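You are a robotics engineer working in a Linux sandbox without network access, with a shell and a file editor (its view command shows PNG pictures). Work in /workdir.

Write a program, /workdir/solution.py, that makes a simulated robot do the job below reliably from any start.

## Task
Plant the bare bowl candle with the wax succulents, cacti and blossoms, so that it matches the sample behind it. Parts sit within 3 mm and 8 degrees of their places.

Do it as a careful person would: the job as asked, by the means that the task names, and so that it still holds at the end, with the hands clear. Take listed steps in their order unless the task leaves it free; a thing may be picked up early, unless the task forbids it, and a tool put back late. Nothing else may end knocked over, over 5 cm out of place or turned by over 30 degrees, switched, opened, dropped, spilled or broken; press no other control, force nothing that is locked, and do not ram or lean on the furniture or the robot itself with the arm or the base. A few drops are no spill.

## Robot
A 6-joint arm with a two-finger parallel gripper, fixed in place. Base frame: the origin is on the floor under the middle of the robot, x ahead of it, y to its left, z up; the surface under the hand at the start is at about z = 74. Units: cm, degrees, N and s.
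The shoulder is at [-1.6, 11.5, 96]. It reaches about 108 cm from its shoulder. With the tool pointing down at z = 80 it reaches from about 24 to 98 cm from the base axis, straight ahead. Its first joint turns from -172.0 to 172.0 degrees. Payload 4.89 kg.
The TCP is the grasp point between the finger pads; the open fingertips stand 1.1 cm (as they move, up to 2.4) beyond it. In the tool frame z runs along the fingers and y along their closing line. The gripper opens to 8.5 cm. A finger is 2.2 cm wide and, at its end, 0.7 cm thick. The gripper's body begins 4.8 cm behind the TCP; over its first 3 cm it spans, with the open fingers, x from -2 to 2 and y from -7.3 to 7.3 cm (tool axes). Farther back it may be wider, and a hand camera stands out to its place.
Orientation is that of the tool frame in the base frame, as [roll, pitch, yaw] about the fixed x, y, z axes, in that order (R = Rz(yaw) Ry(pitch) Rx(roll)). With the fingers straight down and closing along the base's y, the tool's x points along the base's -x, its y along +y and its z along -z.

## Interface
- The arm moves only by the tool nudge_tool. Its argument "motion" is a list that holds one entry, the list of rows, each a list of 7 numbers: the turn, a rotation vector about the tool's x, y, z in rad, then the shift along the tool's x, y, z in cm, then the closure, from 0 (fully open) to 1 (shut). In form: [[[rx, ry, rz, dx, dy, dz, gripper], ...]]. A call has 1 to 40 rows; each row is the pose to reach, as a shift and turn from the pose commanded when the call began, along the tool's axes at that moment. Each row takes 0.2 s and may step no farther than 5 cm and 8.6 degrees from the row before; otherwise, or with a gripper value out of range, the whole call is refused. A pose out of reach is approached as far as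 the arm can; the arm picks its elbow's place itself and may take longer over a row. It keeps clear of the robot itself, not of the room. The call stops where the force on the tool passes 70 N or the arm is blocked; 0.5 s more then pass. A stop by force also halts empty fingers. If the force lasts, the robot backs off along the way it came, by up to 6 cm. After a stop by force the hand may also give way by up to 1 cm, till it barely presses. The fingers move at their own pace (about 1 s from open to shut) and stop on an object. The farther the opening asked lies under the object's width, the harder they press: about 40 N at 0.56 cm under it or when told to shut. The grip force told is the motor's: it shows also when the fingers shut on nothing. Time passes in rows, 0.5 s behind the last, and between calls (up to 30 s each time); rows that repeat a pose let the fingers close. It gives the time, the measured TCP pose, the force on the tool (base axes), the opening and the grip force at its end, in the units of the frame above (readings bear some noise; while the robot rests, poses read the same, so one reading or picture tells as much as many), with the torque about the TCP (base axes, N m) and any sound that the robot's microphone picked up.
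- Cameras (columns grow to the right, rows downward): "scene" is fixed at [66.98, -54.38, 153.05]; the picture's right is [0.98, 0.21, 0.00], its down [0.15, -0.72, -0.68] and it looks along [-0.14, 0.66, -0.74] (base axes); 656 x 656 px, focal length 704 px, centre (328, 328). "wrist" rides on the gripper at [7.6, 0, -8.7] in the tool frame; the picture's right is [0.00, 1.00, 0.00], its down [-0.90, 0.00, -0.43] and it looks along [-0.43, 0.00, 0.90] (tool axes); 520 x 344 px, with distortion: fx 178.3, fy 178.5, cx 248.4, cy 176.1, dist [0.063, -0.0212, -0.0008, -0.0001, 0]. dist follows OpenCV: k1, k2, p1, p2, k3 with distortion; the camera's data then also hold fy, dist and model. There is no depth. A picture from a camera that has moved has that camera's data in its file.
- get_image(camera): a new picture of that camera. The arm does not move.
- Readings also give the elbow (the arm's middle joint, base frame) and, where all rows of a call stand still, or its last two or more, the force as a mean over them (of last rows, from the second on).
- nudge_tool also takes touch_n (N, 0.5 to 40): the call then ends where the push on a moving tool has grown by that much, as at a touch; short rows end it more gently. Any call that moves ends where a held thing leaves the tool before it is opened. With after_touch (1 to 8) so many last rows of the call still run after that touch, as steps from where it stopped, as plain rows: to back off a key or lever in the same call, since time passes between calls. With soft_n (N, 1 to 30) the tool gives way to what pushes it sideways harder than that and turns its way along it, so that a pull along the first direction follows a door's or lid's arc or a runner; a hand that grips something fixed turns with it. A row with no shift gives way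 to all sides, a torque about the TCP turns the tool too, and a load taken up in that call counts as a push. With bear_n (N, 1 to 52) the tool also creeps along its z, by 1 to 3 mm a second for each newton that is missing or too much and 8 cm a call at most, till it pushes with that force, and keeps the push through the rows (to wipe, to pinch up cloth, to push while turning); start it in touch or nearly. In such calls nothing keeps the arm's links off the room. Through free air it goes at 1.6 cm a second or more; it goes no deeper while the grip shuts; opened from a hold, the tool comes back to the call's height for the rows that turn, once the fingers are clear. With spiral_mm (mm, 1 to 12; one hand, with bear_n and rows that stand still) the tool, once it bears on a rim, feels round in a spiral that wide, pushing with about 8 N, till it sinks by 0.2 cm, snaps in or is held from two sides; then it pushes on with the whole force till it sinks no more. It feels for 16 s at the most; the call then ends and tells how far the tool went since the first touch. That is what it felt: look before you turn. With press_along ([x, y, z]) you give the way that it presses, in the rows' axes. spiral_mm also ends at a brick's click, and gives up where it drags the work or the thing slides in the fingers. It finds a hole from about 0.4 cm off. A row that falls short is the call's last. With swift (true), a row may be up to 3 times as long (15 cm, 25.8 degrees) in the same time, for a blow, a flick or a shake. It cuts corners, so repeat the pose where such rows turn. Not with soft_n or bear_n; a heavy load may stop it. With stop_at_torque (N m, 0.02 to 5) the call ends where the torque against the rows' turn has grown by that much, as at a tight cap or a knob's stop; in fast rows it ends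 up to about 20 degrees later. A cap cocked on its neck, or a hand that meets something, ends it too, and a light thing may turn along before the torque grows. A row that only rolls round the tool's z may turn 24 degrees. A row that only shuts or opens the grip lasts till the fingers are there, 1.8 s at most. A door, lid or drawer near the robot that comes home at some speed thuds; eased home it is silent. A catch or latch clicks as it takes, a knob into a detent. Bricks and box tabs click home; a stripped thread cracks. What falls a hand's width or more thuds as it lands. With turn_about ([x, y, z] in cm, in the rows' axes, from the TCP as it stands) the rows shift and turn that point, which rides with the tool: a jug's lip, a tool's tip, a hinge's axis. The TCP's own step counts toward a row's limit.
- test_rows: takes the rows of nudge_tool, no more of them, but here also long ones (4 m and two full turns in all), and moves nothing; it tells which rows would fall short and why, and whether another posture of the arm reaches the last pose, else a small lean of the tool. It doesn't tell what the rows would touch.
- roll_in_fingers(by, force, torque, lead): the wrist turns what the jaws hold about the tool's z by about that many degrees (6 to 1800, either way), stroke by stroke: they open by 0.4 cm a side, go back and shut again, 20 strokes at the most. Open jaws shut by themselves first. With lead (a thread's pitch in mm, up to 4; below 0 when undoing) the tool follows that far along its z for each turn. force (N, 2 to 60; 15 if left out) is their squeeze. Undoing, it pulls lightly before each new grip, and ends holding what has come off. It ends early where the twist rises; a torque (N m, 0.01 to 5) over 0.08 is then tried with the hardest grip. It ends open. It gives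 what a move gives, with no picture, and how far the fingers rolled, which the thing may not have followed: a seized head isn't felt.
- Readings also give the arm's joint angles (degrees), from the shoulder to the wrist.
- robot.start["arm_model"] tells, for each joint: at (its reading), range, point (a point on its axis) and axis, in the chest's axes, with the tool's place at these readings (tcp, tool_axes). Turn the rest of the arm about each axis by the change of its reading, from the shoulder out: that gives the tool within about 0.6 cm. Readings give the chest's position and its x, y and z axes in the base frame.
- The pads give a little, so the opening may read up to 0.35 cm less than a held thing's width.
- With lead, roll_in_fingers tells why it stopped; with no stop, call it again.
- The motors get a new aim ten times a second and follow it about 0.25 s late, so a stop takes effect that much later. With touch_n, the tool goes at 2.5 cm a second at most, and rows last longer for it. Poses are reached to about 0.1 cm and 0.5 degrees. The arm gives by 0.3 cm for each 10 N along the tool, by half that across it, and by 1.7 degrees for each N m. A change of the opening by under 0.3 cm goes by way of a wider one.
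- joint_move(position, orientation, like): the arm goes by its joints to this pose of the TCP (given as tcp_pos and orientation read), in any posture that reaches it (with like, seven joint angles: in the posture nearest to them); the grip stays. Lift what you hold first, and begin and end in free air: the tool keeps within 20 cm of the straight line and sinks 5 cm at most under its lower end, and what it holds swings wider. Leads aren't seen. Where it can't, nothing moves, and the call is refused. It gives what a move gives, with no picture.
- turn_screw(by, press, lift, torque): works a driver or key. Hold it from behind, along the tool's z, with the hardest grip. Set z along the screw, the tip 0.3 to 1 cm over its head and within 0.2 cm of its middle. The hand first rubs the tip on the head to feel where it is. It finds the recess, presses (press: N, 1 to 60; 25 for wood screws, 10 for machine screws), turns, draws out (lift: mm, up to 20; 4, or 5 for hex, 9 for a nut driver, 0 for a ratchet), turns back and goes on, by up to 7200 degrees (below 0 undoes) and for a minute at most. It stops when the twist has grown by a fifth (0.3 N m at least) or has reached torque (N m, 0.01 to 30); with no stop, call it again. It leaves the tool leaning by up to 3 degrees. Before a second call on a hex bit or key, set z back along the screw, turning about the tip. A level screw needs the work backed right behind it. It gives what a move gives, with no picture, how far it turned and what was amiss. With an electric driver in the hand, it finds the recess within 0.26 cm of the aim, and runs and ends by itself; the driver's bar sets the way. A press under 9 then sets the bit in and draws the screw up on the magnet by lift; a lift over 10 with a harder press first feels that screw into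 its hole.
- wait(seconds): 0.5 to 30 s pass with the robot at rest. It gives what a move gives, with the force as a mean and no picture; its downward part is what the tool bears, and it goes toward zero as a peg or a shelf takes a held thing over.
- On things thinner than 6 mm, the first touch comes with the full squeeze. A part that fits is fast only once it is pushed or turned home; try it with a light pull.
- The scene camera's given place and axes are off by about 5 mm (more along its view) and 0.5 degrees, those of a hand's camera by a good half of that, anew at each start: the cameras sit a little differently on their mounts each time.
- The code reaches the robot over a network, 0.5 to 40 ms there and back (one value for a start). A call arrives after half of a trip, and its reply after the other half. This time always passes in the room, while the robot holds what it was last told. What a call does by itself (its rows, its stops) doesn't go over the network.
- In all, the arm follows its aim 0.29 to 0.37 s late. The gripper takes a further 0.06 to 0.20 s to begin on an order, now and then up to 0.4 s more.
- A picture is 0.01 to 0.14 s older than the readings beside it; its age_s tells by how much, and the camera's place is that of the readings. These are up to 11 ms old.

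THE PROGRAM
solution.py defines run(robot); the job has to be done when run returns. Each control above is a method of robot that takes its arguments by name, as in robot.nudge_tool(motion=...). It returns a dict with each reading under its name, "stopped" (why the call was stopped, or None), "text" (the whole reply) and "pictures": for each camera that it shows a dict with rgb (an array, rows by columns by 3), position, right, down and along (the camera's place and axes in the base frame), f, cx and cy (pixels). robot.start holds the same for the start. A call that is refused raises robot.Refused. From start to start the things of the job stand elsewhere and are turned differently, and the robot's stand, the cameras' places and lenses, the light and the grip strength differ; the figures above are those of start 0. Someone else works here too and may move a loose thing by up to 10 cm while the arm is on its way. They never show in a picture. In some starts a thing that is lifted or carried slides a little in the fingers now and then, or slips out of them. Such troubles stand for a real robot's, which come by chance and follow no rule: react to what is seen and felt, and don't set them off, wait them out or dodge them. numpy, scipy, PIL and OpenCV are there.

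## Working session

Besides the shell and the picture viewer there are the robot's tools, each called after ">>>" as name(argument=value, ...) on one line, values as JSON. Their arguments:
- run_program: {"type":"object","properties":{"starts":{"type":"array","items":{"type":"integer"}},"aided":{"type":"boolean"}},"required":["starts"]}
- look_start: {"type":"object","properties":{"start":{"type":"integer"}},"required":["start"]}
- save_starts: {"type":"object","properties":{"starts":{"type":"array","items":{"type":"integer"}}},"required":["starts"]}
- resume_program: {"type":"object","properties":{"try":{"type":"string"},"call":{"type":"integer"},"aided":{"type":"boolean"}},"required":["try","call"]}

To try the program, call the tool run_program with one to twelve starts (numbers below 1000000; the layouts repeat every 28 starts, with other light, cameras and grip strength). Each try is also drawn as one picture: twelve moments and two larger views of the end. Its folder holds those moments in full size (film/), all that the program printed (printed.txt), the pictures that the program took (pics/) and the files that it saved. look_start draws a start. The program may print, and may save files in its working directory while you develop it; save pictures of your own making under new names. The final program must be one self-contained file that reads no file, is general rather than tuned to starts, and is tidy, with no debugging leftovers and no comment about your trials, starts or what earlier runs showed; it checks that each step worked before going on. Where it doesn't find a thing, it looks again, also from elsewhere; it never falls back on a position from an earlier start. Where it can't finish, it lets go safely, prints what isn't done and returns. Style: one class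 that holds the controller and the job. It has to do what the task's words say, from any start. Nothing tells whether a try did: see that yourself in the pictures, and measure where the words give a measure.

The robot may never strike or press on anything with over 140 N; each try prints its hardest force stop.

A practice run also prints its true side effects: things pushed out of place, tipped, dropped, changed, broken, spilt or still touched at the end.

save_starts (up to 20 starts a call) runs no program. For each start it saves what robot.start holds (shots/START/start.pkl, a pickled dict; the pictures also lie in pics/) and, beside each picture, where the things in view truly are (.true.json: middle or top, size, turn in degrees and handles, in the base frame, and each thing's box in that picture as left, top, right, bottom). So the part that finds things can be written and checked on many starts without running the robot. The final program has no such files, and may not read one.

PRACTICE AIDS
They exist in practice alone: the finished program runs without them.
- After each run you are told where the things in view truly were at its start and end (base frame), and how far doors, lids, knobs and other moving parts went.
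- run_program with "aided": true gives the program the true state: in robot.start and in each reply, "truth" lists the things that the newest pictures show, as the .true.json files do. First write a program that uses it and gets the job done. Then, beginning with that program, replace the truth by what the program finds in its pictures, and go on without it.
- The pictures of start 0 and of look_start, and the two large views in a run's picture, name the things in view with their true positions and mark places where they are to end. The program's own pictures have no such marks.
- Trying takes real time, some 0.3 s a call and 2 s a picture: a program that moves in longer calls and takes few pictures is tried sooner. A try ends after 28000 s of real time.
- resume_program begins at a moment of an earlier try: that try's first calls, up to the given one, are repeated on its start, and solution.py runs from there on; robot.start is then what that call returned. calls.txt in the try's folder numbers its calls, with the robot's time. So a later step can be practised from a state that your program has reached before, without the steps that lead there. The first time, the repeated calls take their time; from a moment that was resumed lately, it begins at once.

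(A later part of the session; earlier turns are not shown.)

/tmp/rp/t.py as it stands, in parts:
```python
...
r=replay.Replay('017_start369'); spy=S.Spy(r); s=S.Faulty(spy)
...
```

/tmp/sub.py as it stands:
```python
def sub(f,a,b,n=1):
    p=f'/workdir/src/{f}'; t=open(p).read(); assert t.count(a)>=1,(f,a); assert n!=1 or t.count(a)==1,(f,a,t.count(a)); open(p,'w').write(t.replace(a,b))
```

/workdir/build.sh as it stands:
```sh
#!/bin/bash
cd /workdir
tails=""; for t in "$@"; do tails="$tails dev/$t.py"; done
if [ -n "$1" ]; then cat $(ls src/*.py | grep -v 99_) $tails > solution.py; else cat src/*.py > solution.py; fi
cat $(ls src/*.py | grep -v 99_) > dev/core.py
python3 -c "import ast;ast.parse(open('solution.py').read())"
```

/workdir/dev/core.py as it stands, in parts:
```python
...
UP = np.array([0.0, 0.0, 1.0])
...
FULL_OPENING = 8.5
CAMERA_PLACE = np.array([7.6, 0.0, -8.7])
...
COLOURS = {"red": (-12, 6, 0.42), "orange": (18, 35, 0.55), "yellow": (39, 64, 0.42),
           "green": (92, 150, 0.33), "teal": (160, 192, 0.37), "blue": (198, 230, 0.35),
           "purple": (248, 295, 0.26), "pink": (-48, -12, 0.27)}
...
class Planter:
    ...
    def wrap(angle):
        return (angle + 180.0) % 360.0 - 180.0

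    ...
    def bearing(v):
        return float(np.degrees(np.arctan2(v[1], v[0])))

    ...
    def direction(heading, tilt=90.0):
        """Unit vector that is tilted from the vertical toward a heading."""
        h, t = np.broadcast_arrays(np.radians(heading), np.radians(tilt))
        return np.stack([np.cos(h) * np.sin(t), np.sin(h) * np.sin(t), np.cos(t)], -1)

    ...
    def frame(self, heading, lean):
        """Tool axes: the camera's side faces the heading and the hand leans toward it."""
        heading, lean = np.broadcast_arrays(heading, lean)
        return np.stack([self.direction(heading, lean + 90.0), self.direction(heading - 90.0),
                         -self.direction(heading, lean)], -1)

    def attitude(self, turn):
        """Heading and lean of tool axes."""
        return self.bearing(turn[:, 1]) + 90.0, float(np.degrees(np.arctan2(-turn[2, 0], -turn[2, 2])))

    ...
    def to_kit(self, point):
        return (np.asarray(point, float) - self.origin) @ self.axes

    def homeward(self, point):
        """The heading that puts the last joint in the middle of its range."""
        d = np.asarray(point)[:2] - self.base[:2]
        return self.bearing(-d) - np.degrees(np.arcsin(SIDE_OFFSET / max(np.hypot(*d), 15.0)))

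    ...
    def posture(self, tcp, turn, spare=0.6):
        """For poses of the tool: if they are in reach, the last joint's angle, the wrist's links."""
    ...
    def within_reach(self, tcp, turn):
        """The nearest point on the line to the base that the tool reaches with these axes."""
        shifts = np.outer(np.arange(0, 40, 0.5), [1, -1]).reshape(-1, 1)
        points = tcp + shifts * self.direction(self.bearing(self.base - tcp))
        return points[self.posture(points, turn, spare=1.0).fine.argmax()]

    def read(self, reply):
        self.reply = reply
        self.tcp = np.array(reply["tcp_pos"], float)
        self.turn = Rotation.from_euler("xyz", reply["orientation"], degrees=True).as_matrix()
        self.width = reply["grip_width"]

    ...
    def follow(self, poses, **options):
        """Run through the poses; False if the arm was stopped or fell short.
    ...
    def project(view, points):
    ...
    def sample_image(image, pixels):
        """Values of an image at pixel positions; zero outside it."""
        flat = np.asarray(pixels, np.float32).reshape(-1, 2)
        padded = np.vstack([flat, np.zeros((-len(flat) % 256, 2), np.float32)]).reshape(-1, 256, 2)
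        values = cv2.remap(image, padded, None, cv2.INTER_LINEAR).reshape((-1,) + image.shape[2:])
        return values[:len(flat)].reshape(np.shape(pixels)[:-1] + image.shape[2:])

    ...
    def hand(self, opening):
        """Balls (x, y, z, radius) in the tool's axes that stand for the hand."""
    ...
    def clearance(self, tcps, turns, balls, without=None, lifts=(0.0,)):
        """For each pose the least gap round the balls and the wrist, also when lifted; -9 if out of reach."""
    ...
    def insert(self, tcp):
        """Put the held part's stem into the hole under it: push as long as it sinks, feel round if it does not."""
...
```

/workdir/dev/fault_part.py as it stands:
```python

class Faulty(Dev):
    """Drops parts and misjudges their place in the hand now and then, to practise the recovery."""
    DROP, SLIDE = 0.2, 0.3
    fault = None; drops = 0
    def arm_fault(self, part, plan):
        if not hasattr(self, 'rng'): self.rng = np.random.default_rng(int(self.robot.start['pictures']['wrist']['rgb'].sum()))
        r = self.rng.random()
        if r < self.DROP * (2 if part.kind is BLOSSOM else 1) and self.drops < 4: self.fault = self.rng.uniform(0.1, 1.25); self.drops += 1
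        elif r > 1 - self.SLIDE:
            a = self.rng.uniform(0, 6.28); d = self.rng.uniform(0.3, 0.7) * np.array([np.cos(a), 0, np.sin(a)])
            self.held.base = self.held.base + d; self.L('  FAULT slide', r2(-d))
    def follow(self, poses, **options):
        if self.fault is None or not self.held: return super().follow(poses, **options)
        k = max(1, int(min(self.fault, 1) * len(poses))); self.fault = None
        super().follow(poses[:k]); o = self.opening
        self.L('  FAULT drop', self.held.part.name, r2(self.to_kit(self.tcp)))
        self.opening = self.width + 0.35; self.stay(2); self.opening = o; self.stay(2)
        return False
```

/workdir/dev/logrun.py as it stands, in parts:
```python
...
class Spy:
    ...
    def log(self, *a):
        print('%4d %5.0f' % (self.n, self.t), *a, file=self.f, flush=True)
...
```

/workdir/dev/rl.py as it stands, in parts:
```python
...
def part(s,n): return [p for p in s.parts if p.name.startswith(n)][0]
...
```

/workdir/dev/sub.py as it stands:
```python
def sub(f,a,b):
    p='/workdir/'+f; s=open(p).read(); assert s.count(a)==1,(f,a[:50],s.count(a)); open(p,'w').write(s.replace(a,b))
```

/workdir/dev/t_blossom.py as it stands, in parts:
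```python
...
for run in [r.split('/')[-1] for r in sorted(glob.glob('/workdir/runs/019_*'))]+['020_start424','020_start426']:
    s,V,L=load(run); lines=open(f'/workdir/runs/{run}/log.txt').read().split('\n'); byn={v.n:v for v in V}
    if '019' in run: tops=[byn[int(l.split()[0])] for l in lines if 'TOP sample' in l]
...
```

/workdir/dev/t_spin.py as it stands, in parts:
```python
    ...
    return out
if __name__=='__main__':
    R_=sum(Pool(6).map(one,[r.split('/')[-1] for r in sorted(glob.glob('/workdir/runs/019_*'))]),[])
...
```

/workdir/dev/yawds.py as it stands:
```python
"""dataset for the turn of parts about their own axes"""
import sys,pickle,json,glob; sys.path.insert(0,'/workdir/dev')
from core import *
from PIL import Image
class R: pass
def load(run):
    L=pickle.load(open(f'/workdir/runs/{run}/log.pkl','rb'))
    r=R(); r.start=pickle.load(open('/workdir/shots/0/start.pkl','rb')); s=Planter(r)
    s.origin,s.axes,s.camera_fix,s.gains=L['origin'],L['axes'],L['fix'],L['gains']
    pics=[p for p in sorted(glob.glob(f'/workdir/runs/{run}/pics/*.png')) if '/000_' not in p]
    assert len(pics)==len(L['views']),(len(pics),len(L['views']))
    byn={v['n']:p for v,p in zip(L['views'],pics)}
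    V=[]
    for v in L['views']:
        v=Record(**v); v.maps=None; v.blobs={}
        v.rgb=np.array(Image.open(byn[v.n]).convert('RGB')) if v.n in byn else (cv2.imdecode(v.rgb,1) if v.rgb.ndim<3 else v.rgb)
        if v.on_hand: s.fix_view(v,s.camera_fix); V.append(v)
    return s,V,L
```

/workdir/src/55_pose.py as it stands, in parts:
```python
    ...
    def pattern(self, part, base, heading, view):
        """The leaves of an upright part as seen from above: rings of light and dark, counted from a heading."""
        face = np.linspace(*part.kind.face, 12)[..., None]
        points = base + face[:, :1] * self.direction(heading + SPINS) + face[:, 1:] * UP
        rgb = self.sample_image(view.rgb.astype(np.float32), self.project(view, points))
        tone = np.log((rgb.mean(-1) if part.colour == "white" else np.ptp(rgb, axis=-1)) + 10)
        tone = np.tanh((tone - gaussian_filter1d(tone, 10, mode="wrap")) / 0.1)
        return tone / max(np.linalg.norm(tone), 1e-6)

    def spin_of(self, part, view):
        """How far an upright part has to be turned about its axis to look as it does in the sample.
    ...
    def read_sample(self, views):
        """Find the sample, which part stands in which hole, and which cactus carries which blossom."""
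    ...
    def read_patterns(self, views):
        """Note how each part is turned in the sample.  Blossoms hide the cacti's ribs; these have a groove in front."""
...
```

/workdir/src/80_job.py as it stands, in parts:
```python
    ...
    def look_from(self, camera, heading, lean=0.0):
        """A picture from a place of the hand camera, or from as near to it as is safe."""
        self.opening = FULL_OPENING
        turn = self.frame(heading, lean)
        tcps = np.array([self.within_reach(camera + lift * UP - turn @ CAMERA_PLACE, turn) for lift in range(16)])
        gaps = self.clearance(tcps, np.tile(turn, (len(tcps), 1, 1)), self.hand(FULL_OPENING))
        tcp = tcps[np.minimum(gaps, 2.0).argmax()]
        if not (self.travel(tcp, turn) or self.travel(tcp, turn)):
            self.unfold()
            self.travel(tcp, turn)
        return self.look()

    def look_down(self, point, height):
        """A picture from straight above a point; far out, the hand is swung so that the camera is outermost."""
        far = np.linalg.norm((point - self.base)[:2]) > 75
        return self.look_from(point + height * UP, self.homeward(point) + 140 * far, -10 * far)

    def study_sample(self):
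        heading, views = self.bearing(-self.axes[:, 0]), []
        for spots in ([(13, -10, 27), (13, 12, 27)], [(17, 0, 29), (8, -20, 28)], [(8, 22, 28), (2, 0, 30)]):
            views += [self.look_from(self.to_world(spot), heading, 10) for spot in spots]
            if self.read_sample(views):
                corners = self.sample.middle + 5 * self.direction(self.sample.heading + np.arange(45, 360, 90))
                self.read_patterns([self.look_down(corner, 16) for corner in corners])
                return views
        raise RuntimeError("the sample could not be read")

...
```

>>> run_program(starts=[504,506,507,510,512,515,518,521,524,525,528,530], aided=true)

```text
start 504: the program ran to its end; ended at 822 s after 488 calls; force stops 0; side effects: none; picture: runs/023_start504/film.png
truly, at the start (base frame, cm): green wax succulent middle [63.3, -13.0, 77.1], turned -90.0 degrees; purple wax succulent middle [63.3, 21.0, 77.0], turned -90.0 degrees; teal wax succulent middle [63.3, -22.0, 77.0], turned -90.0 degrees; pink wax ball cactus middle [47.2, 4.9, 77.0], turned -30.0 degrees; yellow wax succulent middle [55.3, 21.0, 77.0], turned -90.0 degrees; orange wax ball cactus middle [43.5, -20.6, 75.6], turned -35.0 degrees; red wax succulent middle [67.0, 24.5, 76.7], turned -22.0 degrees; blue wax succulent middle [53.1, -11.1, 76.2], turned 13.0 degrees; green wax column cactus middle [79.6, 28.9, 78.6], turned -75.0 degrees; pink wax blossom middle [71.3, 21.0, 76.7], turned -90.0 degrees; white wax blossom middle [55.3, -22.0, 76.7], turned -90.0 degrees; bare bowl candle middle [62.8, 4.0, 77.3], turned -90.0 degrees; bowl candle board middle [62.3, 4.0, 75.4], turned -90.0 degrees
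truly, at the end (base frame, cm): green wax succulent middle [56.8, 1.4, 79.8], turned -90.0 degrees; purple wax succulent middle [60.4, -2.1, 79.7], turned -89.0 degrees; teal wax succulent middle [65.4, -2.2, 79.7], turned -91.0 degrees; pink wax ball cactus middle [69.0, 1.4, 81.0], turned -64.0 degrees; yellow wax succulent middle [69.0, 6.5, 79.7], turned -89.0 degrees; orange wax ball cactus middle [65.4, 10.1, 81.0], turned -166.0 degrees; red wax succulent middle [60.4, 10.0, 79.8], turned -90.0 degrees; blue wax succulent middle [56.8, 6.5, 79.8], turned -89.0 degrees; green wax column cactus middle [62.9, 3.9, 82.6], turned -90.0 degrees; pink wax blossom middle [62.8, 4.0, 85.9], turned -90.0 degrees; white wax blossom middle [68.9, 1.4, 82.7], turned -90.0 degrees; bare bowl candle middle [62.9, 4.0, 77.3], turned -90.0 degrees; bowl candle board middle [62.3, 4.0, 75.4], turned -90.0 degrees
All parts are planted as in the sample.

start 506: the program ran to its end; ended at 723 s after 414 calls; force stops 0; side effects: none; picture: runs/023_start506/film.png
truly, at the start (base frame, cm): green wax succulent middle [75.2, 28.5, 77.1], turned -45.0 degrees; purple wax succulent middle [51.1, 52.5, 77.0], turned -45.0 degrees; teal wax succulent middle [78.8, 22.1, 76.2], turned 104.0 degrees; pink wax ball cactus middle [37.3, 41.1, 77.0], turned 140.0 degrees; yellow wax succulent middle [45.5, 46.9, 77.0], turned -45.0 degrees; orange wax ball cactus middle [87.3, 30.4, 77.9], turned -125.0 degrees; red wax succulent middle [50.4, 64.6, 77.1], turned -45.0 degrees; blue wax succulent middle [63.1, 17.1, 75.8], turned -9.0 degrees; green wax column cactus middle [58.0, 70.6, 78.6], turned -17.0 degrees; pink wax blossom middle [56.8, 58.2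, 76.7], turned -45.0 degrees; white wax blossom middle [75.9, 16.5, 76.7], turned -45.0 degrees
truly, at the end (base frame, cm): green wax succulent middle [60.3, 34.0, 79.8], turned -45.0 degrees; purple wax succulent middle [65.4, 34.1, 79.7], turned -45.0 degrees; teal wax succulent middle [68.9, 37.7, 79.7], turned -44.0 degrees; pink wax ball cactus middle [68.9, 42.7, 81.0], turned 135.0 degrees; yellow wax succulent middle [65.3, 46.3, 79.7], turned -43.0 degrees; orange wax ball cactus middle [60.3, 46.2, 81.0], turned -174.0 degrees; red wax succulent middle [56.7, 42.6, 79.8], turned -45.0 degrees; blue wax succulent middle [56.7, 37.7, 79.8], turned -44.0 degrees; green wax column cactus middle [62.8, 40.2, 82.6], turned -46.0 degrees; pink wax blossom middle [62.9, 40.1, 85.9], turned -42.0 degrees; white wax blossom middle [68.9, 42.7, 82.7], turned -45.0 degrees; bare bowl candle middle [62.8, 40.2, 77.3], turned -45.0 degrees; bowl candle board middle [62.4, 39.8, 75.4], turned -45.0 degrees
All parts are planted as in the sample.

start 507: the program ran to its end; ended at 945 s after 560 calls; force stops 0; side effects: none; picture: runs/023_start507/film.png
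truly, at the start (base frame, cm): green wax succulent middle [75.2, 21.5, 77.1], turned -45.0 degrees; purple wax succulent middle [51.1, 45.5, 77.0], turned -45.0 degrees; teal wax succulent middle [83.8, 21.5, 76.6], turned 113.0 degrees; pink wax ball cactus middle [35.3, 42.5, 77.9], turned -24.0 degrees; yellow wax succulent middle [46.3, 42.5, 76.2], turned -9.0 degrees; orange wax ball cactus middle [81.1, 2.8, 77.0], turned -167.0 degrees; red wax succulent middle [52.1, 50.6, 76.7], turned -84.0 degrees; blue wax succulent middle [72.1, 19.7, 76.8], turned 21.0 degrees; green wax column cactus middle [38.1, 49.5, 76.4], turned -109.0 degrees; pink wax blossom middle [56.8, 51.1, 76.7], turned -45.0 degrees; white wax blossom middle [75.9, 9.4, 76.7], turned -45.0 degrees; bare bowl candle middle [62.8, 33.1, 77.3], turned -45.0 degrees; bowl candle board middle [62.4, 32.7, 75.4], turned -45.0 degrees
truly, at the end (base frame, cm): green wax succulent middle [60.3, 27.0, 79.8], turned -46.0 degrees; purple wax succulent middle [65.4, 27.0, 79.7], turned -46.0 degrees; teal wax succulent middle [68.9, 30.5, 79.7], turned -46.0 degrees; pink wax ball cactus middle [68.9, 35.6, 81.0], turned -73.0 degrees; yellow wax succulent middle [65.4, 39.1, 79.7], turned -44.0 degrees; orange wax ball cactus middle [60.3, 39.2, 81.0], turned -122.0 degrees; red wax succulent middle [56.8, 35.6, 79.8], turned -45.0 degrees; blue wax succulent middle [56.8, 30.5, 79.8], turned -43.0 degrees; green wax column cactus middle [62.8, 33.1, 82.6], turned -97.0 degrees; pink wax blossom middle [62.9, 33.1, 85.9], turned -44.0 degrees; white wax blossom middle [68.9, 35.5, 82.7], turned -47.0 degrees; bare bowl candle middle [62.8, 33.1, 77.3], turned -45.0 degrees; bowl candle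 board middle [62.5, 32.7, 75.4], turned -45.0 degrees
Not as in the sample: green column cactus

start 510: the program ran to its end; ended at 675 s after 418 calls; force stops 0; side effects: none; picture: runs/023_start510/film.png
truly, at the start (base frame, cm): green wax succulent middle [63.3, -13.0, 77.1], turned -90.0 degrees; purple wax succulent middle [60.5, 20.7, 76.2], turned -76.0 degrees; teal wax succulent middle [63.3, -22.0, 77.0], turned -90.0 degrees; pink wax ball cactus middle [47.2, 24.8, 77.0], turned -36.0 degrees; yellow wax succulent middle [55.3, 21.0, 77.0], turned -90.0 degrees; orange wax ball cactus middle [74.7, -19.8, 77.9], turned 114.0 degrees; red wax succulent middle [69.5, 23.3, 76.7], turned 92.0 degrees; blue wax succulent middle [55.3, -13.0, 77.1], turned -90.0 degrees; green wax column cactus middle [63.9, 39.3, 78.6], turned -23.0 degrees; pink wax blossom middle [71.4, 21.0, 76.7], turned -71.0 degrees; white wax blossom middle [55.3, -22.0, 76.7], turned -90.0 degrees; bare bowl candle middle [62.8, 4.0, 77.3], turned -90.0 degrees; bowl candle board middle [62.3, 4.0, 75.4], turned -90.0 degrees; sample bowl candle middle [88.2, -0.6, 81.7], turned -84.0 degrees
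truly, at the end (base frame, cm): green wax succulent middle [56.7, 1.5, 79.8], turned -89.0 degrees; purple wax succulent middle [60.3, -2.1, 79.7], turned -90.0 degrees; teal wax succulent middle [65.3, -2.1, 79.7], turned -90.0 degrees; pink wax ball cactus middle [68.9, 1.5, 81.0], turned -90.0 degrees; yellow wax succulent middle [68.9, 6.5, 79.7], turned -90.0 degrees; orange wax ball cactus middle [65.3, 10.1, 81.0], turned -168.0 degrees; red wax succulent middle [60.3, 10.1, 79.8], turned -89.0 degrees; blue wax succulent middle [56.8, 6.5, 79.8], turned -89.0 degrees; green wax column cactus middle [62.8, 4.0, 82.6], turned -63.0 degrees; pink wax blossom middle [62.8, 4.0, 85.9], turned -90.0 degrees; white wax blossom middle [68.9, 1.4, 82.7], turned -90.0 degrees; bare bowl candle middle [62.8, 4.0, 77.3], turned -90.0 degrees; bowl candle board middle [62.3, 4.0, 75.4], turned -90.0 degrees
All parts are planted as in the sample.

start 512: the program ran to its end; ended at 631 s after 389 calls; force stops 0; side effects: none; picture: runs/023_start512/film.png
truly, at the start (base frame, cm): green wax succulent middle [68.6, -17.5, 76.7], turned -58.0 degrees; purple wax succulent middle [63.3, 21.0, 77.0], turned -90.0 degrees; teal wax succulent middle [63.3, -22.0, 77.0], turned -90.0 degrees; pink wax ball cactus middle [46.9, 0.9, 77.0], turned -52.0 degrees; yellow wax succulent middle [55.3, 21.0, 77.0], turned -90.0 degrees; orange wax ball cactus middle [55.1, -29.8, 77.9], turned 173.0 degrees; red wax succulent middle [71.3, 30.0, 77.1], turned -90.0 degrees; blue wax succulent middle [55.3, -13.0, 77.1], turned -90.0 degrees; green wax column cactus middle [78.8, 34.1, 78.6], turned -77.0 degrees; pink wax blossom middle [71.3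, 21.0, 76.7], turned -90.0 degrees; white wax blossom middle [55.3, -22.0, 76.7], turned -90.0 degrees; bare bowl candle middle [62.8, 4.0, 77.3], turned -90.0 degrees; bowl candle board middle [62.3, 4.0, 75.4], turned -90.0 degrees
truly, at the end (base frame, cm): green wax succulent middle [56.8, 1.5, 79.8], turned -90.0 degrees; purple wax succulent middle [60.3, -2.1, 79.7], turned -90.0 degrees; teal wax succulent middle [65.4, -2.1, 79.7], turned -90.0 degrees; pink wax ball cactus middle [68.9, 1.4, 81.0], turned -13.0 degrees; yellow wax succulent middle [69.0, 6.5, 79.7], turned -90.0 degrees; orange wax ball cactus middle [65.4, 10.1, 81.0], turned -141.0 degrees; red wax succulent middle [60.3, 10.1, 79.8], turned -90.0 degrees; blue wax succulent middle [56.7, 6.5, 79.8], turned -90.0 degrees; green wax column cactus middle [62.8, 4.0, 82.6], turned -89.0 degrees; pink wax blossom middle [62.8, 4.0, 85.9], turned -115.0 degrees; white wax blossom middle [68.9, 1.4, 82.7], turned -90.0 degrees; bare bowl candle middle [62.8, 4.0, 77.3], turned -90.0 degrees; bowl candle board middle [62.3, 4.0, 75.4], turned -90.0 degrees
All parts are planted as in the sample.

start 515: the program ran to its end; ended at 731 s after 429 calls; force stops 0; side effects: none; picture: runs/023_start515/film.png
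truly, at the start (base frame, cm): green wax succulent middle [68.9, -18.5, 76.7], turned -32.0 degrees; purple wax succulent middle [68.3, 21.0, 77.0], turned -90.0 degrees; teal wax succulent middle [65.1, -28.1, 76.6], turned -131.0 degrees; pink wax ball cactus middle [57.4, 30.7, 77.9], turned -11.0 degrees; yellow wax succulent middle [60.3, 21.0, 77.0], turned -90.0 degrees; orange wax ball cactus middle [81.5, -21.6, 77.0], turned -163.0 degrees; red wax succulent middle [76.3, 30.0, 77.1], turned -90.0 degrees; blue wax succulent middle [60.3, -13.0, 77.1], turned -90.0 degrees; green wax column cactus middle [84.5, 19.7, 78.6], turned 172.0 degrees; pink wax blossom middle [76.3, 21.0, 76.7], turned -90.0 degrees; white wax blossom middle [60.3, -22.0, 76.7], turned -90.0 degrees; bare bowl candle middle [67.8, 4.0, 77.3], turned -90.0 degrees; bowl candle board middle [67.3, 4.0, 75.4], turned -90.0 degrees; sample bowl candle middle [92.9, 2.8, 81.7], turned -95.0 degrees
truly, at the end (base frame, cm): green wax succulent middle [61.7, 1.5, 79.8], turned -89.0 degrees; purple wax succulent middle [65.3, -2.1, 79.7], turned -90.0 degrees; teal wax succulent middle [70.4, -2.1, 79.7], turned -89.0 degrees; pink wax ball cactus middle [73.9, 1.5, 81.0], turned 67.0 degrees; yellow wax succulent middle [74.0, 6.5, 79.7], turned -90.0 degrees; orange wax ball cactus middle [70.4, 10.1, 81.0], turned -141.0 degrees; red wax succulent middle [65.3, 10.1, 79.8], turned -90.0 degrees; blue wax succulent middle [61.8, 6.6, 79.8], turned -91.0 degrees; green wax column cactus middle [67.9, 4.0, 82.6], turned 167.0 degrees; pink wax blossom middle [67.9, 4.1, 85.9], turned -95.0 degrees; white wax blossom middle [73.8, 1.5, 82.7], turned -90.0 degrees; bare bowl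 candle middle [67.8, 4.0, 77.3], turned -90.0 degrees; bowl candle board middle [67.3, 4.0, 75.4], turned -90.0 degrees
All parts are planted as in the sample.

start 518: the program ran to its end; ended at 743 s after 437 calls; force stops 0; side effects: none; picture: runs/023_start518/film.png
truly, at the start (base frame, cm): green wax succulent middle [68.3, -28.0, 77.1], turned -90.0 degrees; purple wax succulent middle [68.3, 6.0, 77.0], turned -90.0 degrees; teal wax succulent middle [68.3, -37.0, 77.0], turned -90.0 degrees; pink wax ball cactus middle [85.8, 16.5, 77.0], turned -140.0 degrees; yellow wax succulent middle [60.3, 6.0, 77.0], turned -90.0 degrees; orange wax ball cactus middle [81.0, -28.6, 77.0], turned 3.0 degrees; red wax succulent middle [74.6, 11.1, 76.7], turned 31.0 degrees; blue wax succulent middle [65.8, -22.5, 76.7], turned -55.0 degrees; green wax column cactus middle [64.9, 19.7, 76.4], turned -58.0 degrees; pink wax blossom middle [76.3, 6.0, 76.7], turned -90.0 degrees; white wax blossom middle [60.3, -37.0, 76.7], turned -90.0 degrees; bare bowl candle middle [67.8, -11.0, 77.3], turned -90.0 degrees; bowl candle board middle [67.3, -11.0, 75.4], turned -90.0 degrees
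truly, at the end (base frame, cm): green wax succulent middle [61.7, -13.6, 79.8], turned -90.0 degrees; purple wax succulent middle [65.3, -17.1, 79.7], turned -89.0 degrees; teal wax succulent middle [70.4, -17.1, 79.7], turned -90.0 degrees; pink wax ball cactus middle [73.9, -13.6, 81.0], turned -89.0 degrees; yellow wax succulent middle [74.0, -8.5, 79.7], turned -90.0 degrees; orange wax ball cactus middle [70.4, -5.0, 81.0], turned 13.0 degrees; red wax succulent middle [65.3, -4.9, 79.8], turned -90.0 degrees; blue wax succulent middle [61.7, -8.5, 79.8], turned -90.0 degrees; green wax column cactus middle [67.8, -11.0, 82.6], turned -167.0 degrees; pink wax blossom middle [67.8, -11.1, 85.9], turned -90.0 degrees; white wax blossom middle [73.9, -13.7, 82.7], turned -90.0 degrees; bare bowl candle middle [67.8, -11.0, 77.3], turned -90.0 degrees; bowl candle board middle [67.3, -11.0, 75.4], turned -90.0 degrees
All parts are planted as in the sample.

start 521: the program ran to its end; ended at 727 s after 436 calls; force stops 0; side effects: none; picture: runs/023_start521/film.png
truly, at the start (base frame, cm): green wax succulent middle [73.3, -23.0, 77.1], turned -90.0 degrees; purple wax succulent middle [73.3, 11.0, 77.0], turned -90.0 degrees; teal wax succulent middle [73.3, -32.0, 77.0], turned -90.0 degrees; pink wax ball cactus middle [90.5, 19.1, 77.0], turned 132.0 degrees; yellow wax succulent middle [65.3, 11.0, 77.0], turned -90.0 degrees; orange wax ball cactus middle [84.3, -24.4, 77.9], turned 141.0 degrees; red wax succulent middle [81.1, 14.4, 76.7], turned 148.0 degrees; blue wax succulent middle [65.3, -23.0, 77.1], turned -90.0 degrees; green wax column cactus middle [58.8, 17.7, 78.6], turned -118.0 degrees; pink wax blossom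 middle [81.3, 10.9, 76.7], turned -89.0 degrees; white wax blossom middle [65.3, -32.0, 76.7], turned -90.0 degrees
truly, at the end (base frame, cm): green wax succulent middle [66.7, -8.5, 79.8], turned -90.0 degrees; purple wax succulent middle [70.3, -12.1, 79.7], turned -89.0 degrees; teal wax succulent middle [75.3, -12.1, 79.7], turned -90.0 degrees; pink wax ball cactus middle [78.9, -8.6, 81.0], turned 90.0 degrees; yellow wax succulent middle [78.9, -3.5, 79.7], turned -91.0 degrees; orange wax ball cactus middle [75.3, 0.1, 81.0], turned 166.0 degrees; red wax succulent middle [70.3, 0.1, 79.8], turned -91.0 degrees; blue wax succulent middle [66.7, -3.5, 79.8], turned -92.0 degrees; green wax column cactus middle [72.8, -6.0, 82.6], turned -142.0 degrees; pink wax blossom middle [72.8, -6.1, 85.9], turned -91.0 degrees; white wax blossom middle [78.9, -8.6, 82.7], turned -90.0 degrees; bare bowl candle middle [72.8, -6.0, 77.3], turned -90.0 degrees; bowl candle board middle [72.3, -6.0, 75.4], turned -90.0 degrees
All parts are planted as in the sample.

start 524: the program ran to its end; ended at 888 s after 515 calls; force stops 0; side effects: none; picture: runs/023_start524/film.png
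truly, at the start (base frame, cm): green wax succulent middle [71.3, 2.8, 76.8], turned -99.0 degrees; purple wax succulent middle [68.3, 31.0, 77.0], turned -90.0 degrees; teal wax succulent middle [68.3, -12.0, 77.0], turned -90.0 degrees; pink wax ball cactus middle [84.5, 41.3, 77.0], turned 63.0 degrees; yellow wax succulent middle [60.3, 31.0, 77.0], turned -90.0 degrees; orange wax ball cactus middle [61.0, -21.3, 77.0], turned 159.0 degrees; red wax succulent middle [74.9, 33.7, 76.9], turned 7.0 degrees; blue wax succulent middle [60.3, -3.0, 77.1], turned -90.0 degrees; green wax column cactus middle [52.6, 37.3, 78.6], turned -14.0 degrees; pink wax blossom middle [76.3, 30.9, 76.7], turned -91.0 degrees; white wax blossom middle [60.3, -12.0, 76.7], turned -90.0 degrees; bare bowl candle middle [67.8, 14.0, 77.3], turned -90.0 degrees; bowl candle board middle [67.3, 14.0, 75.4], turned -90.0 degrees
truly, at the end (base frame, cm): green wax succulent middle [61.7, 11.4, 79.8], turned -89.0 degrees; purple wax succulent middle [65.3, 7.9, 79.7], turned -90.0 degrees; teal wax succulent middle [70.4, 7.9, 79.7], turned -90.0 degrees; pink wax ball cactus middle [73.9, 11.5, 81.0], turned 90.0 degrees; yellow wax succulent middle [74.0, 16.5, 79.7], turned -90.0 degrees; orange wax ball cactus middle [70.4, 20.1, 81.0], turned 90.0 degrees; red wax succulent middle [65.3, 20.1, 79.8], turned -88.0 degrees; blue wax succulent middle [61.7, 16.6, 79.8], turned -90.0 degrees; green wax column cactus middle [67.8, 14.0, 82.6], turned -34.0 degrees; pink wax blossom middle [67.9, 14.1, 85.9], turned -90.0 degrees; white wax blossom middle [73.9, 11.6, 82.7], turned -90.0 degrees; bare bowl candle middle [67.8, 14.0, 77.3], turned -90.0 degrees; bowl candle board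 middle [67.3, 14.0, 75.4], turned -90.0 degrees
All parts are planted as in the sample.

start 525: the program ran to its end; ended at 787 s after 492 calls; force stops 0; side effects: none; picture: runs/023_start525/film.png
truly, at the start (base frame, cm): green wax succulent middle [72.6, -23.4, 76.7], turned -6.0 degrees; purple wax succulent middle [68.3, 16.0, 77.0], turned -90.0 degrees; teal wax succulent middle [68.3, -27.0, 77.0], turned -90.0 degrees; pink wax ball cactus middle [65.5, 33.4, 77.0], turned 21.0 degrees; yellow wax succulent middle [60.3, 16.0, 77.0], turned -90.0 degrees; orange wax ball cactus middle [62.3, -34.1, 77.9], turned 97.0 degrees; red wax succulent middle [85.4, 29.9, 75.9], turned -32.0 degrees; blue wax succulent middle [60.3, -18.0, 77.1], turned -90.0 degrees; green wax column cactus middle [85.2, 21.2, 78.6], turned 1.0 degrees; pink wax blossom middle [76.3, 16.0, 76.7], turned -90.0 degrees; white wax blossom middle [60.3, -27.0, 76.7], turned -90.0 degrees
truly, at the end (base frame, cm): green wax succulent middle [61.7, -3.5, 79.8], turned -90.0 degrees; purple wax succulent middle [65.3, -7.1, 79.7], turned -90.0 degrees; teal wax succulent middle [70.3, -7.1, 79.7], turned -90.0 degrees; pink wax ball cactus middle [73.9, -3.6, 81.0], turned 39.0 degrees; yellow wax succulent middle [73.9, 1.5, 79.7], turned -88.0 degrees; orange wax ball cactus middle [70.4, 5.0, 81.0], turned 140.0 degrees; red wax succulent middle [65.3, 5.1, 79.8], turned -89.0 degrees; blue wax succulent middle [61.7, 1.5, 79.8], turned -89.0 degrees; green wax column cactus middle [67.8, -1.0, 82.6], turned -13.0 degrees; pink wax blossom middle [67.8, -1.1, 85.9], turned -91.0 degrees; white wax blossom middle [73.9, -3.6, 82.7], turned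 -90.0 degrees; bare bowl candle middle [67.8, -1.0, 77.3], turned -90.0 degrees; bowl candle board middle [67.3, -1.0, 75.4], turned -90.0 degrees
All parts are planted as in the sample.

start 528: the program ran to its end; ended at 704 s after 434 calls; force stops 0; side effects: none; picture: runs/023_start528/film.png
truly, at the start (base frame, cm): green wax succulent middle [64.1, -15.7, 76.2], turned 81.0 degrees; purple wax succulent middle [63.3, 21.0, 77.0], turned -90.0 degrees; teal wax succulent middle [63.3, -22.0, 77.0], turned -90.0 degrees; pink wax ball cactus middle [53.1, 35.6, 77.9], turned 28.0 degrees; yellow wax succulent middle [55.3, 21.0, 77.0], turned -90.0 degrees; orange wax ball cactus middle [47.2, -17.8, 77.0], turned 74.0 degrees; red wax succulent middle [78.3, 34.7, 75.8], turned -10.0 degrees; blue wax succulent middle [55.3, -13.0, 77.1], turned -90.0 degrees; green wax column cactus middle [76.6, 24.6, 78.6], turned 60.0 degrees; pink wax blossom middle [71.3, 21.0, 76.7], turned -90.0 degrees; white wax blossom middle [55.3, -22.0, 76.7], turned -90.0 degrees; bare bowl candle middle [62.8, 4.0, 77.3], turned -90.0 degrees; bowl candle board middle [62.3, 4.0, 75.4], turned -90.0 degrees
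truly, at the end (base frame, cm): green wax succulent middle [56.8, 1.5, 79.8], turned -90.0 degrees; purple wax succulent middle [60.4, -2.1, 79.7], turned -89.0 degrees; teal wax succulent middle [65.4, -2.0, 79.7], turned -89.0 degrees; pink wax ball cactus middle [69.0, 1.5, 81.0], turned 37.0 degrees; yellow wax succulent middle [69.0, 6.6, 79.7], turned -89.0 degrees; orange wax ball cactus middle [65.3, 10.1, 81.0], turned 64.0 degrees; red wax succulent middle [60.4, 10.1, 79.8], turned -91.0 degrees; blue wax succulent middle [56.7, 6.6, 79.8], turned -90.0 degrees; green wax column cactus middle [62.8, 4.1, 82.6], turned 34.0 degrees; pink wax blossom middle [62.9, 4.1, 85.9], turned -89.0 degrees; white wax blossom middle [69.0, 1.6, 82.7], turned -90.0 degrees; bare bowl candle middle [62.8, 4.0, 77.3], turned -90.0 degrees; bowl candle board middle [62.3, 4.0, 75.4], turned -90.0 degrees
All parts are planted as in the sample.

start 530: the program ran to its end; ended at 956 s after 549 calls; force stops 6, the hardest at 77 N; side effects: none; picture: runs/023_start530/film.png
truly, at the start (base frame, cm): green wax succulent middle [63.3, -8.0, 77.1], turned -90.0 degrees; purple wax succulent middle [65.7, 27.9, 76.2], turned 123.0 degrees; teal wax succulent middle [63.3, -17.0, 77.0], turned -90.0 degrees; pink wax ball cactus middle [83.7, 29.5, 75.9], turned -128.0 degrees; yellow wax succulent middle [55.3, 26.0, 77.0], turned -90.0 degrees; orange wax ball cactus middle [60.0, -24.1, 77.9], turned 11.0 degrees; red wax succulent middle [78.2, 34.5, 75.8], turned -153.0 degrees; blue wax succulent middle [55.3, -8.0, 77.1], turned -90.0 degrees; green wax column cactus middle [62.9, 37.7, 76.4], turned 98.0 degrees; pink wax blossom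 middle [71.3, 26.0, 76.7], turned -90.0 degrees; white wax blossom middle [55.3, -17.0, 76.7], turned -90.0 degrees; bare bowl candle middle [62.8, 9.0, 77.3], turned -90.0 degrees; bowl candle board middle [62.3, 9.0, 75.4], turned -90.0 degrees; sample bowl candle middle [89.0, 7.1, 81.7], turned -90.0 degrees
truly, at the end (base frame, cm): green wax succulent middle [56.7, 6.4, 79.8], turned -90.0 degrees; purple wax succulent middle [60.2, 2.9, 79.7], turned -89.0 degrees; teal wax succulent middle [65.3, 2.9, 79.7], turned -90.0 degrees; pink wax ball cactus middle [68.9, 6.4, 81.0], turned -116.0 degrees; yellow wax succulent middle [68.9, 11.5, 79.7], turned -91.0 degrees; orange wax ball cactus middle [65.3, 15.1, 81.0], turned 39.0 degrees; red wax succulent middle [60.3, 15.1, 79.8], turned -89.0 degrees; blue wax succulent middle [56.7, 11.5, 79.8], turned -90.0 degrees; green wax column cactus middle [62.8, 8.9, 82.6], turned -64.0 degrees; pink wax blossom middle [62.8, 9.0, 85.9], turned -90.0 degrees; white wax blossom middle [68.9, 6.3, 82.7], turned -90.0 degrees; bare bowl candle middle [62.8, 9.0, 77.3], turned -90.0 degrees; bowl candle board middle [62.3, 9.0, 75.4], turned -90.0 degrees
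All parts are planted as in the sample.
```

```bash
cd /workdir; f() { cut -c1-5,12-125 | sed 's/ err \[[^]]*\]//; s/inhand \[[^]]*\]//'; }; grep "SPIN green col" runs/023_start507/log.txt | f; echo; grep -B4 -A2 "stopped:" runs/023_start530/log.txt | f | head -40; echo; grep -A9 "SPIN pink blossom" runs/023_start512/log.txt | f | head -24; echo; for r in runs/023*; do awk -v r=${r: -3} '/put table/{for(i=1;i<=NF;i++) if($i=="lean") l=$(i+1); else if($i=="tilt" && !t) t=$(i+1); p=1; next} p&&/seen/{printf "%s %s l%s %s->%s; ", r,$4,l,t,$NF; p=0; t=0}' $r/log.txt; done | fold -w 200
```

```text
 424   SPIN green column cactus 7.142857142857143 err 0 [-0.19, 0.07, 18.1]
 448   SPIN green column cactus 12.571428571428571 err 12 [-0.04, 0.65, 18.65]
 462   SPIN green column cactus -12.571428571428571 err 13 [-0.13, 0.12, 18.28]
 476   SPIN green column cactus -12.285714285714286 err -13 [0.02, 0.18, 18.52]

 343   put seat lean -0 gap 0.40 tilt 0 true tilt 0 yaw 0
 346   SPIN pink ball cactus 0.5714285714285714 err 0 [-0.27, 0.19, 17.19]
 352 seen green column cactus [-3.16, 28.24, -2.86] tilt 90 true tilt 90
 357   pick lean -45.0 gap 0.15 skew 0 w 2.93  tilt 90
 360    stopped: stopped in row 7: the held thing left the tool; the commanded pose is now the measured one
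 360   PUT FAILED holder lean 45 gap 0.15 tilt 90 true tilt 90 yaw -11
 376 UNSEEN green column cactus [-2.3, 27.42, -3.3] tilt 67 true tilt 90
 376 SEARCH ['green column cactus']
 397    stopped: stopped in row 22: the force on the tool passed its limit at 77 N (the readings are from after the sto
 398    stopped: stopped in row 19: the force on the tool passed its limit at 70 N (the readings are from after the sto
 401    stopped: stopped in row 18: the force on the tool passed its limit at 70 N (the readings are from after the sto
 402 seen green column cactus [-2.99, 56.61, -3.51] tilt 94 true tilt 90
 402   PICK FAILED lean -18.0 gap 0.29 skew 0 
 403    stopped: stopped in row 15: the force on the tool passed its limit at 70 N (the readings are from after the sto
 404    stopped: stopped in row 15: the force on the tool passed its limit at 70 N (the readings are from after the sto
 407    stopped: stopped in row 18: the force on the tool passed its limit at 70 N (the readings are from after the sto
 412 seen green column cactus [-3.02, 56.57, -3.48] tilt 94 true tilt 90
 417   pick lean 18.0 gap 0.29 skew 0 w 2.92  tilt 90

 325   SPIN pink blossom -24.0 err -24 [0.12, 0.12, 19.16]
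 330   pick lean 0.0 gap 0.95 skew 0 w 2.51  tilt 1
 334   grip  u 0.18 cost 0.62 w 2.51  tilt 1
 340   put seat lean -0 gap 0.59 tilt 0 true tilt 0 yaw -25
 343   SPIN pink blossom 0.0 err -25 [0.13, 0.02, 13.09]
 349 seen pink ball cactus [6.11, -2.63, 0.0] tilt 0 true tilt 0
 355 seen white blossom [-7.45, -26.0, -2.9] tilt 0 true tilt 0
 357   SPIN white blossom 0.0 err 0 [0.22, -0.06, 13.22]
 362   pick lean 0.0 gap 0.96 skew 0 w 2.38  tilt 1
 366   grip  u -0.06 cost 0.28 w 2.38  tilt 1
 372   put seat lean -0 gap 0.38 tilt 0 true tilt 0 yaw 0
 375   SPIN white blossom 0.0 err 0 [0.24, 0.04, 17.1]
 389 YAWS [0, 0, 0, 0, 0, 0, 0, 0, 1, -25, 0] TILTS [0, 0, 0, 0, 0, 0, 0, 0, 0, 0, 0]

504 red l-32 137->137; 504 red l-51 60->50; 504 orange l-13 90->90; 506 blue l15 60->50; 507 red l48 68->50; 507 teal l47 69->48; 507 blue l25 69->50; 510 red l-61 69->49; 512 green l-60 69->49; 515 g
reen l16 60->50; 515 teal l-56 68->49; 518 blue l35 137->137; 518 blue l35 60->50; 521 red l-55 60->50; 524 red l32 68->50; 524 green l-29 137->137; 524 green l16 60->50; 525 red l-47 60->50; 525 gree
n l-60 69->50; 528 red l-61 60->50; 530 red l-60 68->49; 530 pink l0 90->90; 530 green l14 90->90; 
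```

```bash
cd /workdir; cat > /tmp/w.py <<'E'
import sys; sys.path.insert(0,'/workdir/dev')
from yawds import *
s,V,L=load('023_start530')
for t in L['trace']:
    if 356<=t['n']<=362 or t['n'] in (397,398,401,403,404,407):
        turn=Rotation.from_euler('xyz',t['ori'],degrees=True).as_matrix(); tcp=np.array(t['tcp'])
        pts=tcp+s.hand(8.5)[:,:3]@turn.T; k=s.to_kit(pts)[:,1]+s.hand(8.5)[:,3]; links=s.to_kit(s.posture(tcp,turn).links)[:,1]
        c=t['truth']['green column cactus']
        print(t['n'],np.round(s.to_kit(tcp),1),np.round(s.attitude(turn)),'w',t['w'],'hand ymax %.1f'%k.max(),'links y',np.round(links,1),t['f'],np.round(s.to_kit(c['centre']),1),c['tilt'])
s,V,L=load('023_start507'); byn={v.n:v for v in V}
def crop(v,base,h):
    g=np.mgrid[-2.2:2.2:260j,-2.2:2.2:260j]; pts=base+g[0][...,None]*s.direction(h)+g[1][...,None]*s.direction(h+90)+5.1*UP
    return s.sample_image(v.rgb,s.project(v,pts))
ims=[]
for n in (424,448,462,476):
    v=byn[n]; t=v.truth['green column cactus']; ims.append(crop(v,np.array(t['centre'])-UP*(t['size'][2]/2-1.2),t['yaw']+90))
Image.fromarray(np.hstack(ims)).save('/tmp/m.png')
E
python3 /tmp/w.py
```

```text
356 [-1.3 28.5 -1.4] [188. -45.] w 3.63 hand ymax 36.5 links y [30.9 28.5 15.9] [-0.9, 0.4, 2.4] [ 0.2 28.7 -2.8] 90
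357 [-1.3 28.5 -1.4] [188. -45.] w 2.93 hand ymax 36.5 links y [30.9 28.5 15.9] [-0.2, 0.1, -0.1] [ 0.2 28.7 -2.8] 90
358 [-1.3 28.5  0.6] [188. -45.] w 2.93 hand ymax 36.4 links y [30.8 28.5 15.8] [0.0, -0.3, -0.3] [ 0.2 28.7 -0.8] 90
359 [-1.3 28.5  3.6] [188. -45.] w 2.93 hand ymax 36.5 links y [30.9 28.5 15.9] [-0.9, 0.4, -0.6] [ 0.3 28.7  2.2] 90
360 [-1.2 27.7  5.6] [194. -22.] w 2.33 hand ymax 35.5 links y [29.9 26.6 14.1] [-0.6, 0.1, 1.6] [-3.1 38.6 -3.7] 90
361 [-1.2 27.7  5.5] [194. -23.] w 3.02 hand ymax 35.6 links y [30.  26.7 14.2] [0.0, 0.9, -0.2] [ 0.1 54.5 -3.7] 90
362 [-1.1 27.7  7.6] [194. -22.] w 3.02 hand ymax 35.5 links y [29.8 26.5 13.9] [0.1, 0.1, 0.2] [ 0.4 56.  -3.7] 90
397 [-7.7 61.  22.9] [234.   3.] w 8.47 hand ymax 66.0 links y [59.2 52.1 42.6] [0.2, -6.2, 1.1] [ 0.4 56.  -3.7] 90
398 [-8.9 60.2 23.9] [228.  -1.] w 8.53 hand ymax 65.9 links y [60.5 53.3 44. ] [0.6, -0.2, -0.6] [ 0.4 56.  -3.7] 90
401 [-8.7 60.3 23.9] [230.  -0.] w 8.53 hand ymax 65.9 links y [60.4 53.2 43.9] [0.2, -4.4, 2.4] [ 0.4 56.  -3.7] 90
403 [-8.9 60.2 24.8] [229.  -0.] w 8.53 hand ymax 65.9 links y [60.4 53.1 43.9] [-0.1, -0.1, 0.1] [ 0.4 56.  -3.7] 90
404 [-8.4 60.4 24.2] [230.   0.] w 8.53 hand ymax 66.0 links y [60.1 52.9 43.6] [-0.8, -5.0, 1.9] [ 0.4 56.  -3.7] 90
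407 [-9.  60.2 24.4] [229.  -0.] w 8.53 hand ymax 65.9 links y [60.2 52.9 43.7] [-0.4, 0.2, 0.0] [ 0.4 56.  -3.7] 90
```

View /tmp/m.png

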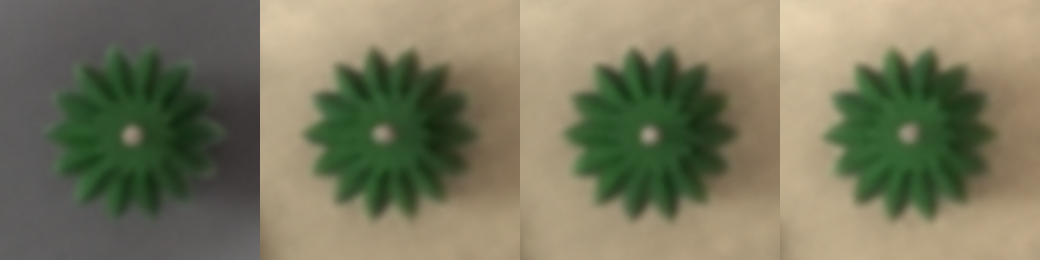

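```bash
cd /workdir; python3 - <<'E'
import sys; sys.path.insert(0,'dev')
from sub import sub
sub('src/55_pose.py','''        tone = np.log((rgb.mean(-1) if part.colour == "white" else np.ptp(rgb, axis=-1)) + 10)
''','''        if part.colour == "white":
            weights = np.full(3, 1 / 3)
        else:
            weights = np.cos(np.radians(np.mean(COLOURS[part.colour][:2]) - np.arange(0, 360, 120)))
        tone = np.log(np.maximum(rgb @ weights, 0) + 10)
''')
s=open('src/80_job.py').read()
a=s[s.index('        tcps = np.array([self.within_reach(camera'):s.index('        tcp = tcps[np.minimum(gaps, 2.0)')]
sub('src/80_job.py',a,'''        for shift in range(0, 32, 4):
            wanted = camera + shift * self.direction(self.bearing(self.origin - camera)) - turn @ CAMERA_PLACE
            tcps = np.array([self.within_reach(wanted + lift * UP, turn) for lift in range(16)])
            gaps = self.clearance(tcps, np.tile(turn, (len(tcps), 1, 1)), self.hand(FULL_OPENING))
            if gaps.max() > 1.0:
                break
''')
a=s[s.index('    def look_down'):s.index('    def study_sample')]
sub('src/80_job.py',a,'''    def look_down(self, point, height):
        """A picture from straight above a point, with the hand swung to a side where it has room."""
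        camera = point + height * UP
        headings, leans = self.homeward(point) + np.array([0, 70, -70, 140]), np.array([0, 0, 0, -10])
        turns = self.frame(headings, leans)
        gaps = self.clearance(camera - turns @ CAMERA_PLACE, turns, self.hand(FULL_OPENING))
        best = np.minimum(gaps, 2.0).argmax() if gaps.max() > -9 else -1
        return self.look_from(camera, headings[best], leans[best])

''')
E
./build.sh; cat > /tmp/ts.py <<'E'
import sys,time; sys.path.insert(0,'/workdir/dev')
from yawds import *
from multiprocessing import Pool
def one(run):
    out=[]
    s,V,L=load(run); lines=open(f'/workdir/runs/{run}/log.txt').read().split('\n'); byn={v.n:v for v in V}
    n0=int([l for l in lines if 'SEARCH' in l][0].split()[0]); tops=[v for v in V if v.n<=n0][-4:]
    s.read_sample([v for v in V if v.n<tops[0].n][-2:]); s.read_patterns(tops)
    for l in lines:
        for p in s.parts:
            if 'SPIN '+p.name in l:
                v=byn[int(l.split()[0])]; p.base=v.place-json.loads(l[l.index('['):l.index(']')+1]); n=p.kind.repeats
                p.spin=-s.wrap(v.truth[p.name]['yaw']+90-s.bearing(s.axes[:,0])); spin=s.spin_of(p,v)
                out.append((p.name,run,round(s.wrap((spin-p.spin)*n)/n)))
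    return out
if __name__=='__main__':
    R_=sum(Pool(2).map(one,[r.split('/')[-1] for r in sorted(glob.glob('/workdir/runs/02[023]_*'))]),[])
    for name in sorted({r[0] for r in R_}):
        e=np.abs([r[2] for r in R_ if r[0]==name]); print(name,len(e),np.bincount(np.minimum(e,5)),[r[1:] for r in R_ if r[0]==name and abs(r[2])>3])
E
python3 /tmp/ts.py
```

```text
blue succulent 52 [35 11  6] []
green column cactus 62 [48 14] []
green succulent 52 [34 12  6] []
orange ball cactus 55 [42 12  0  0  0  1] [('023_start524', 6)]
pink ball cactus 52 [28 24] []
pink blossom 63 [41 20  0  0  0  2] [('022_start473', 168), ('023_start512', -24)]
purple succulent 52 [36 16] []
red succulent 101 [55 45  1] []
teal succulent 57 [47  9  1] []
white blossom 58 [46 12] []
yellow succulent 54 [36 18] []
```

```bash
cd /workdir; python3 - <<'E'
import sys; sys.path.insert(0,'dev')
from sub import sub
sub('dev/fault_part.py','self.fault = self.rng.uniform(0.1, 1.25); self.drops += 1','self.fault = self.rng.uniform(0.1, 1.25); self.drops += 1; self.skip = self.rng.choice(3, p=[.08, .08, .84])')
sub('dev/fault_part.py','''        k = max(1,''','''        if self.skip: self.skip -= 1; return super().follow(poses, **options)
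        k = max(1,''')
E
./build.sh logrun fault_part; awk 'length>120{print FILENAME": "FNR}' dev/core.py; rm -rf dev/src_024; cp -r src dev/src_024
```

```text
(no output)
```

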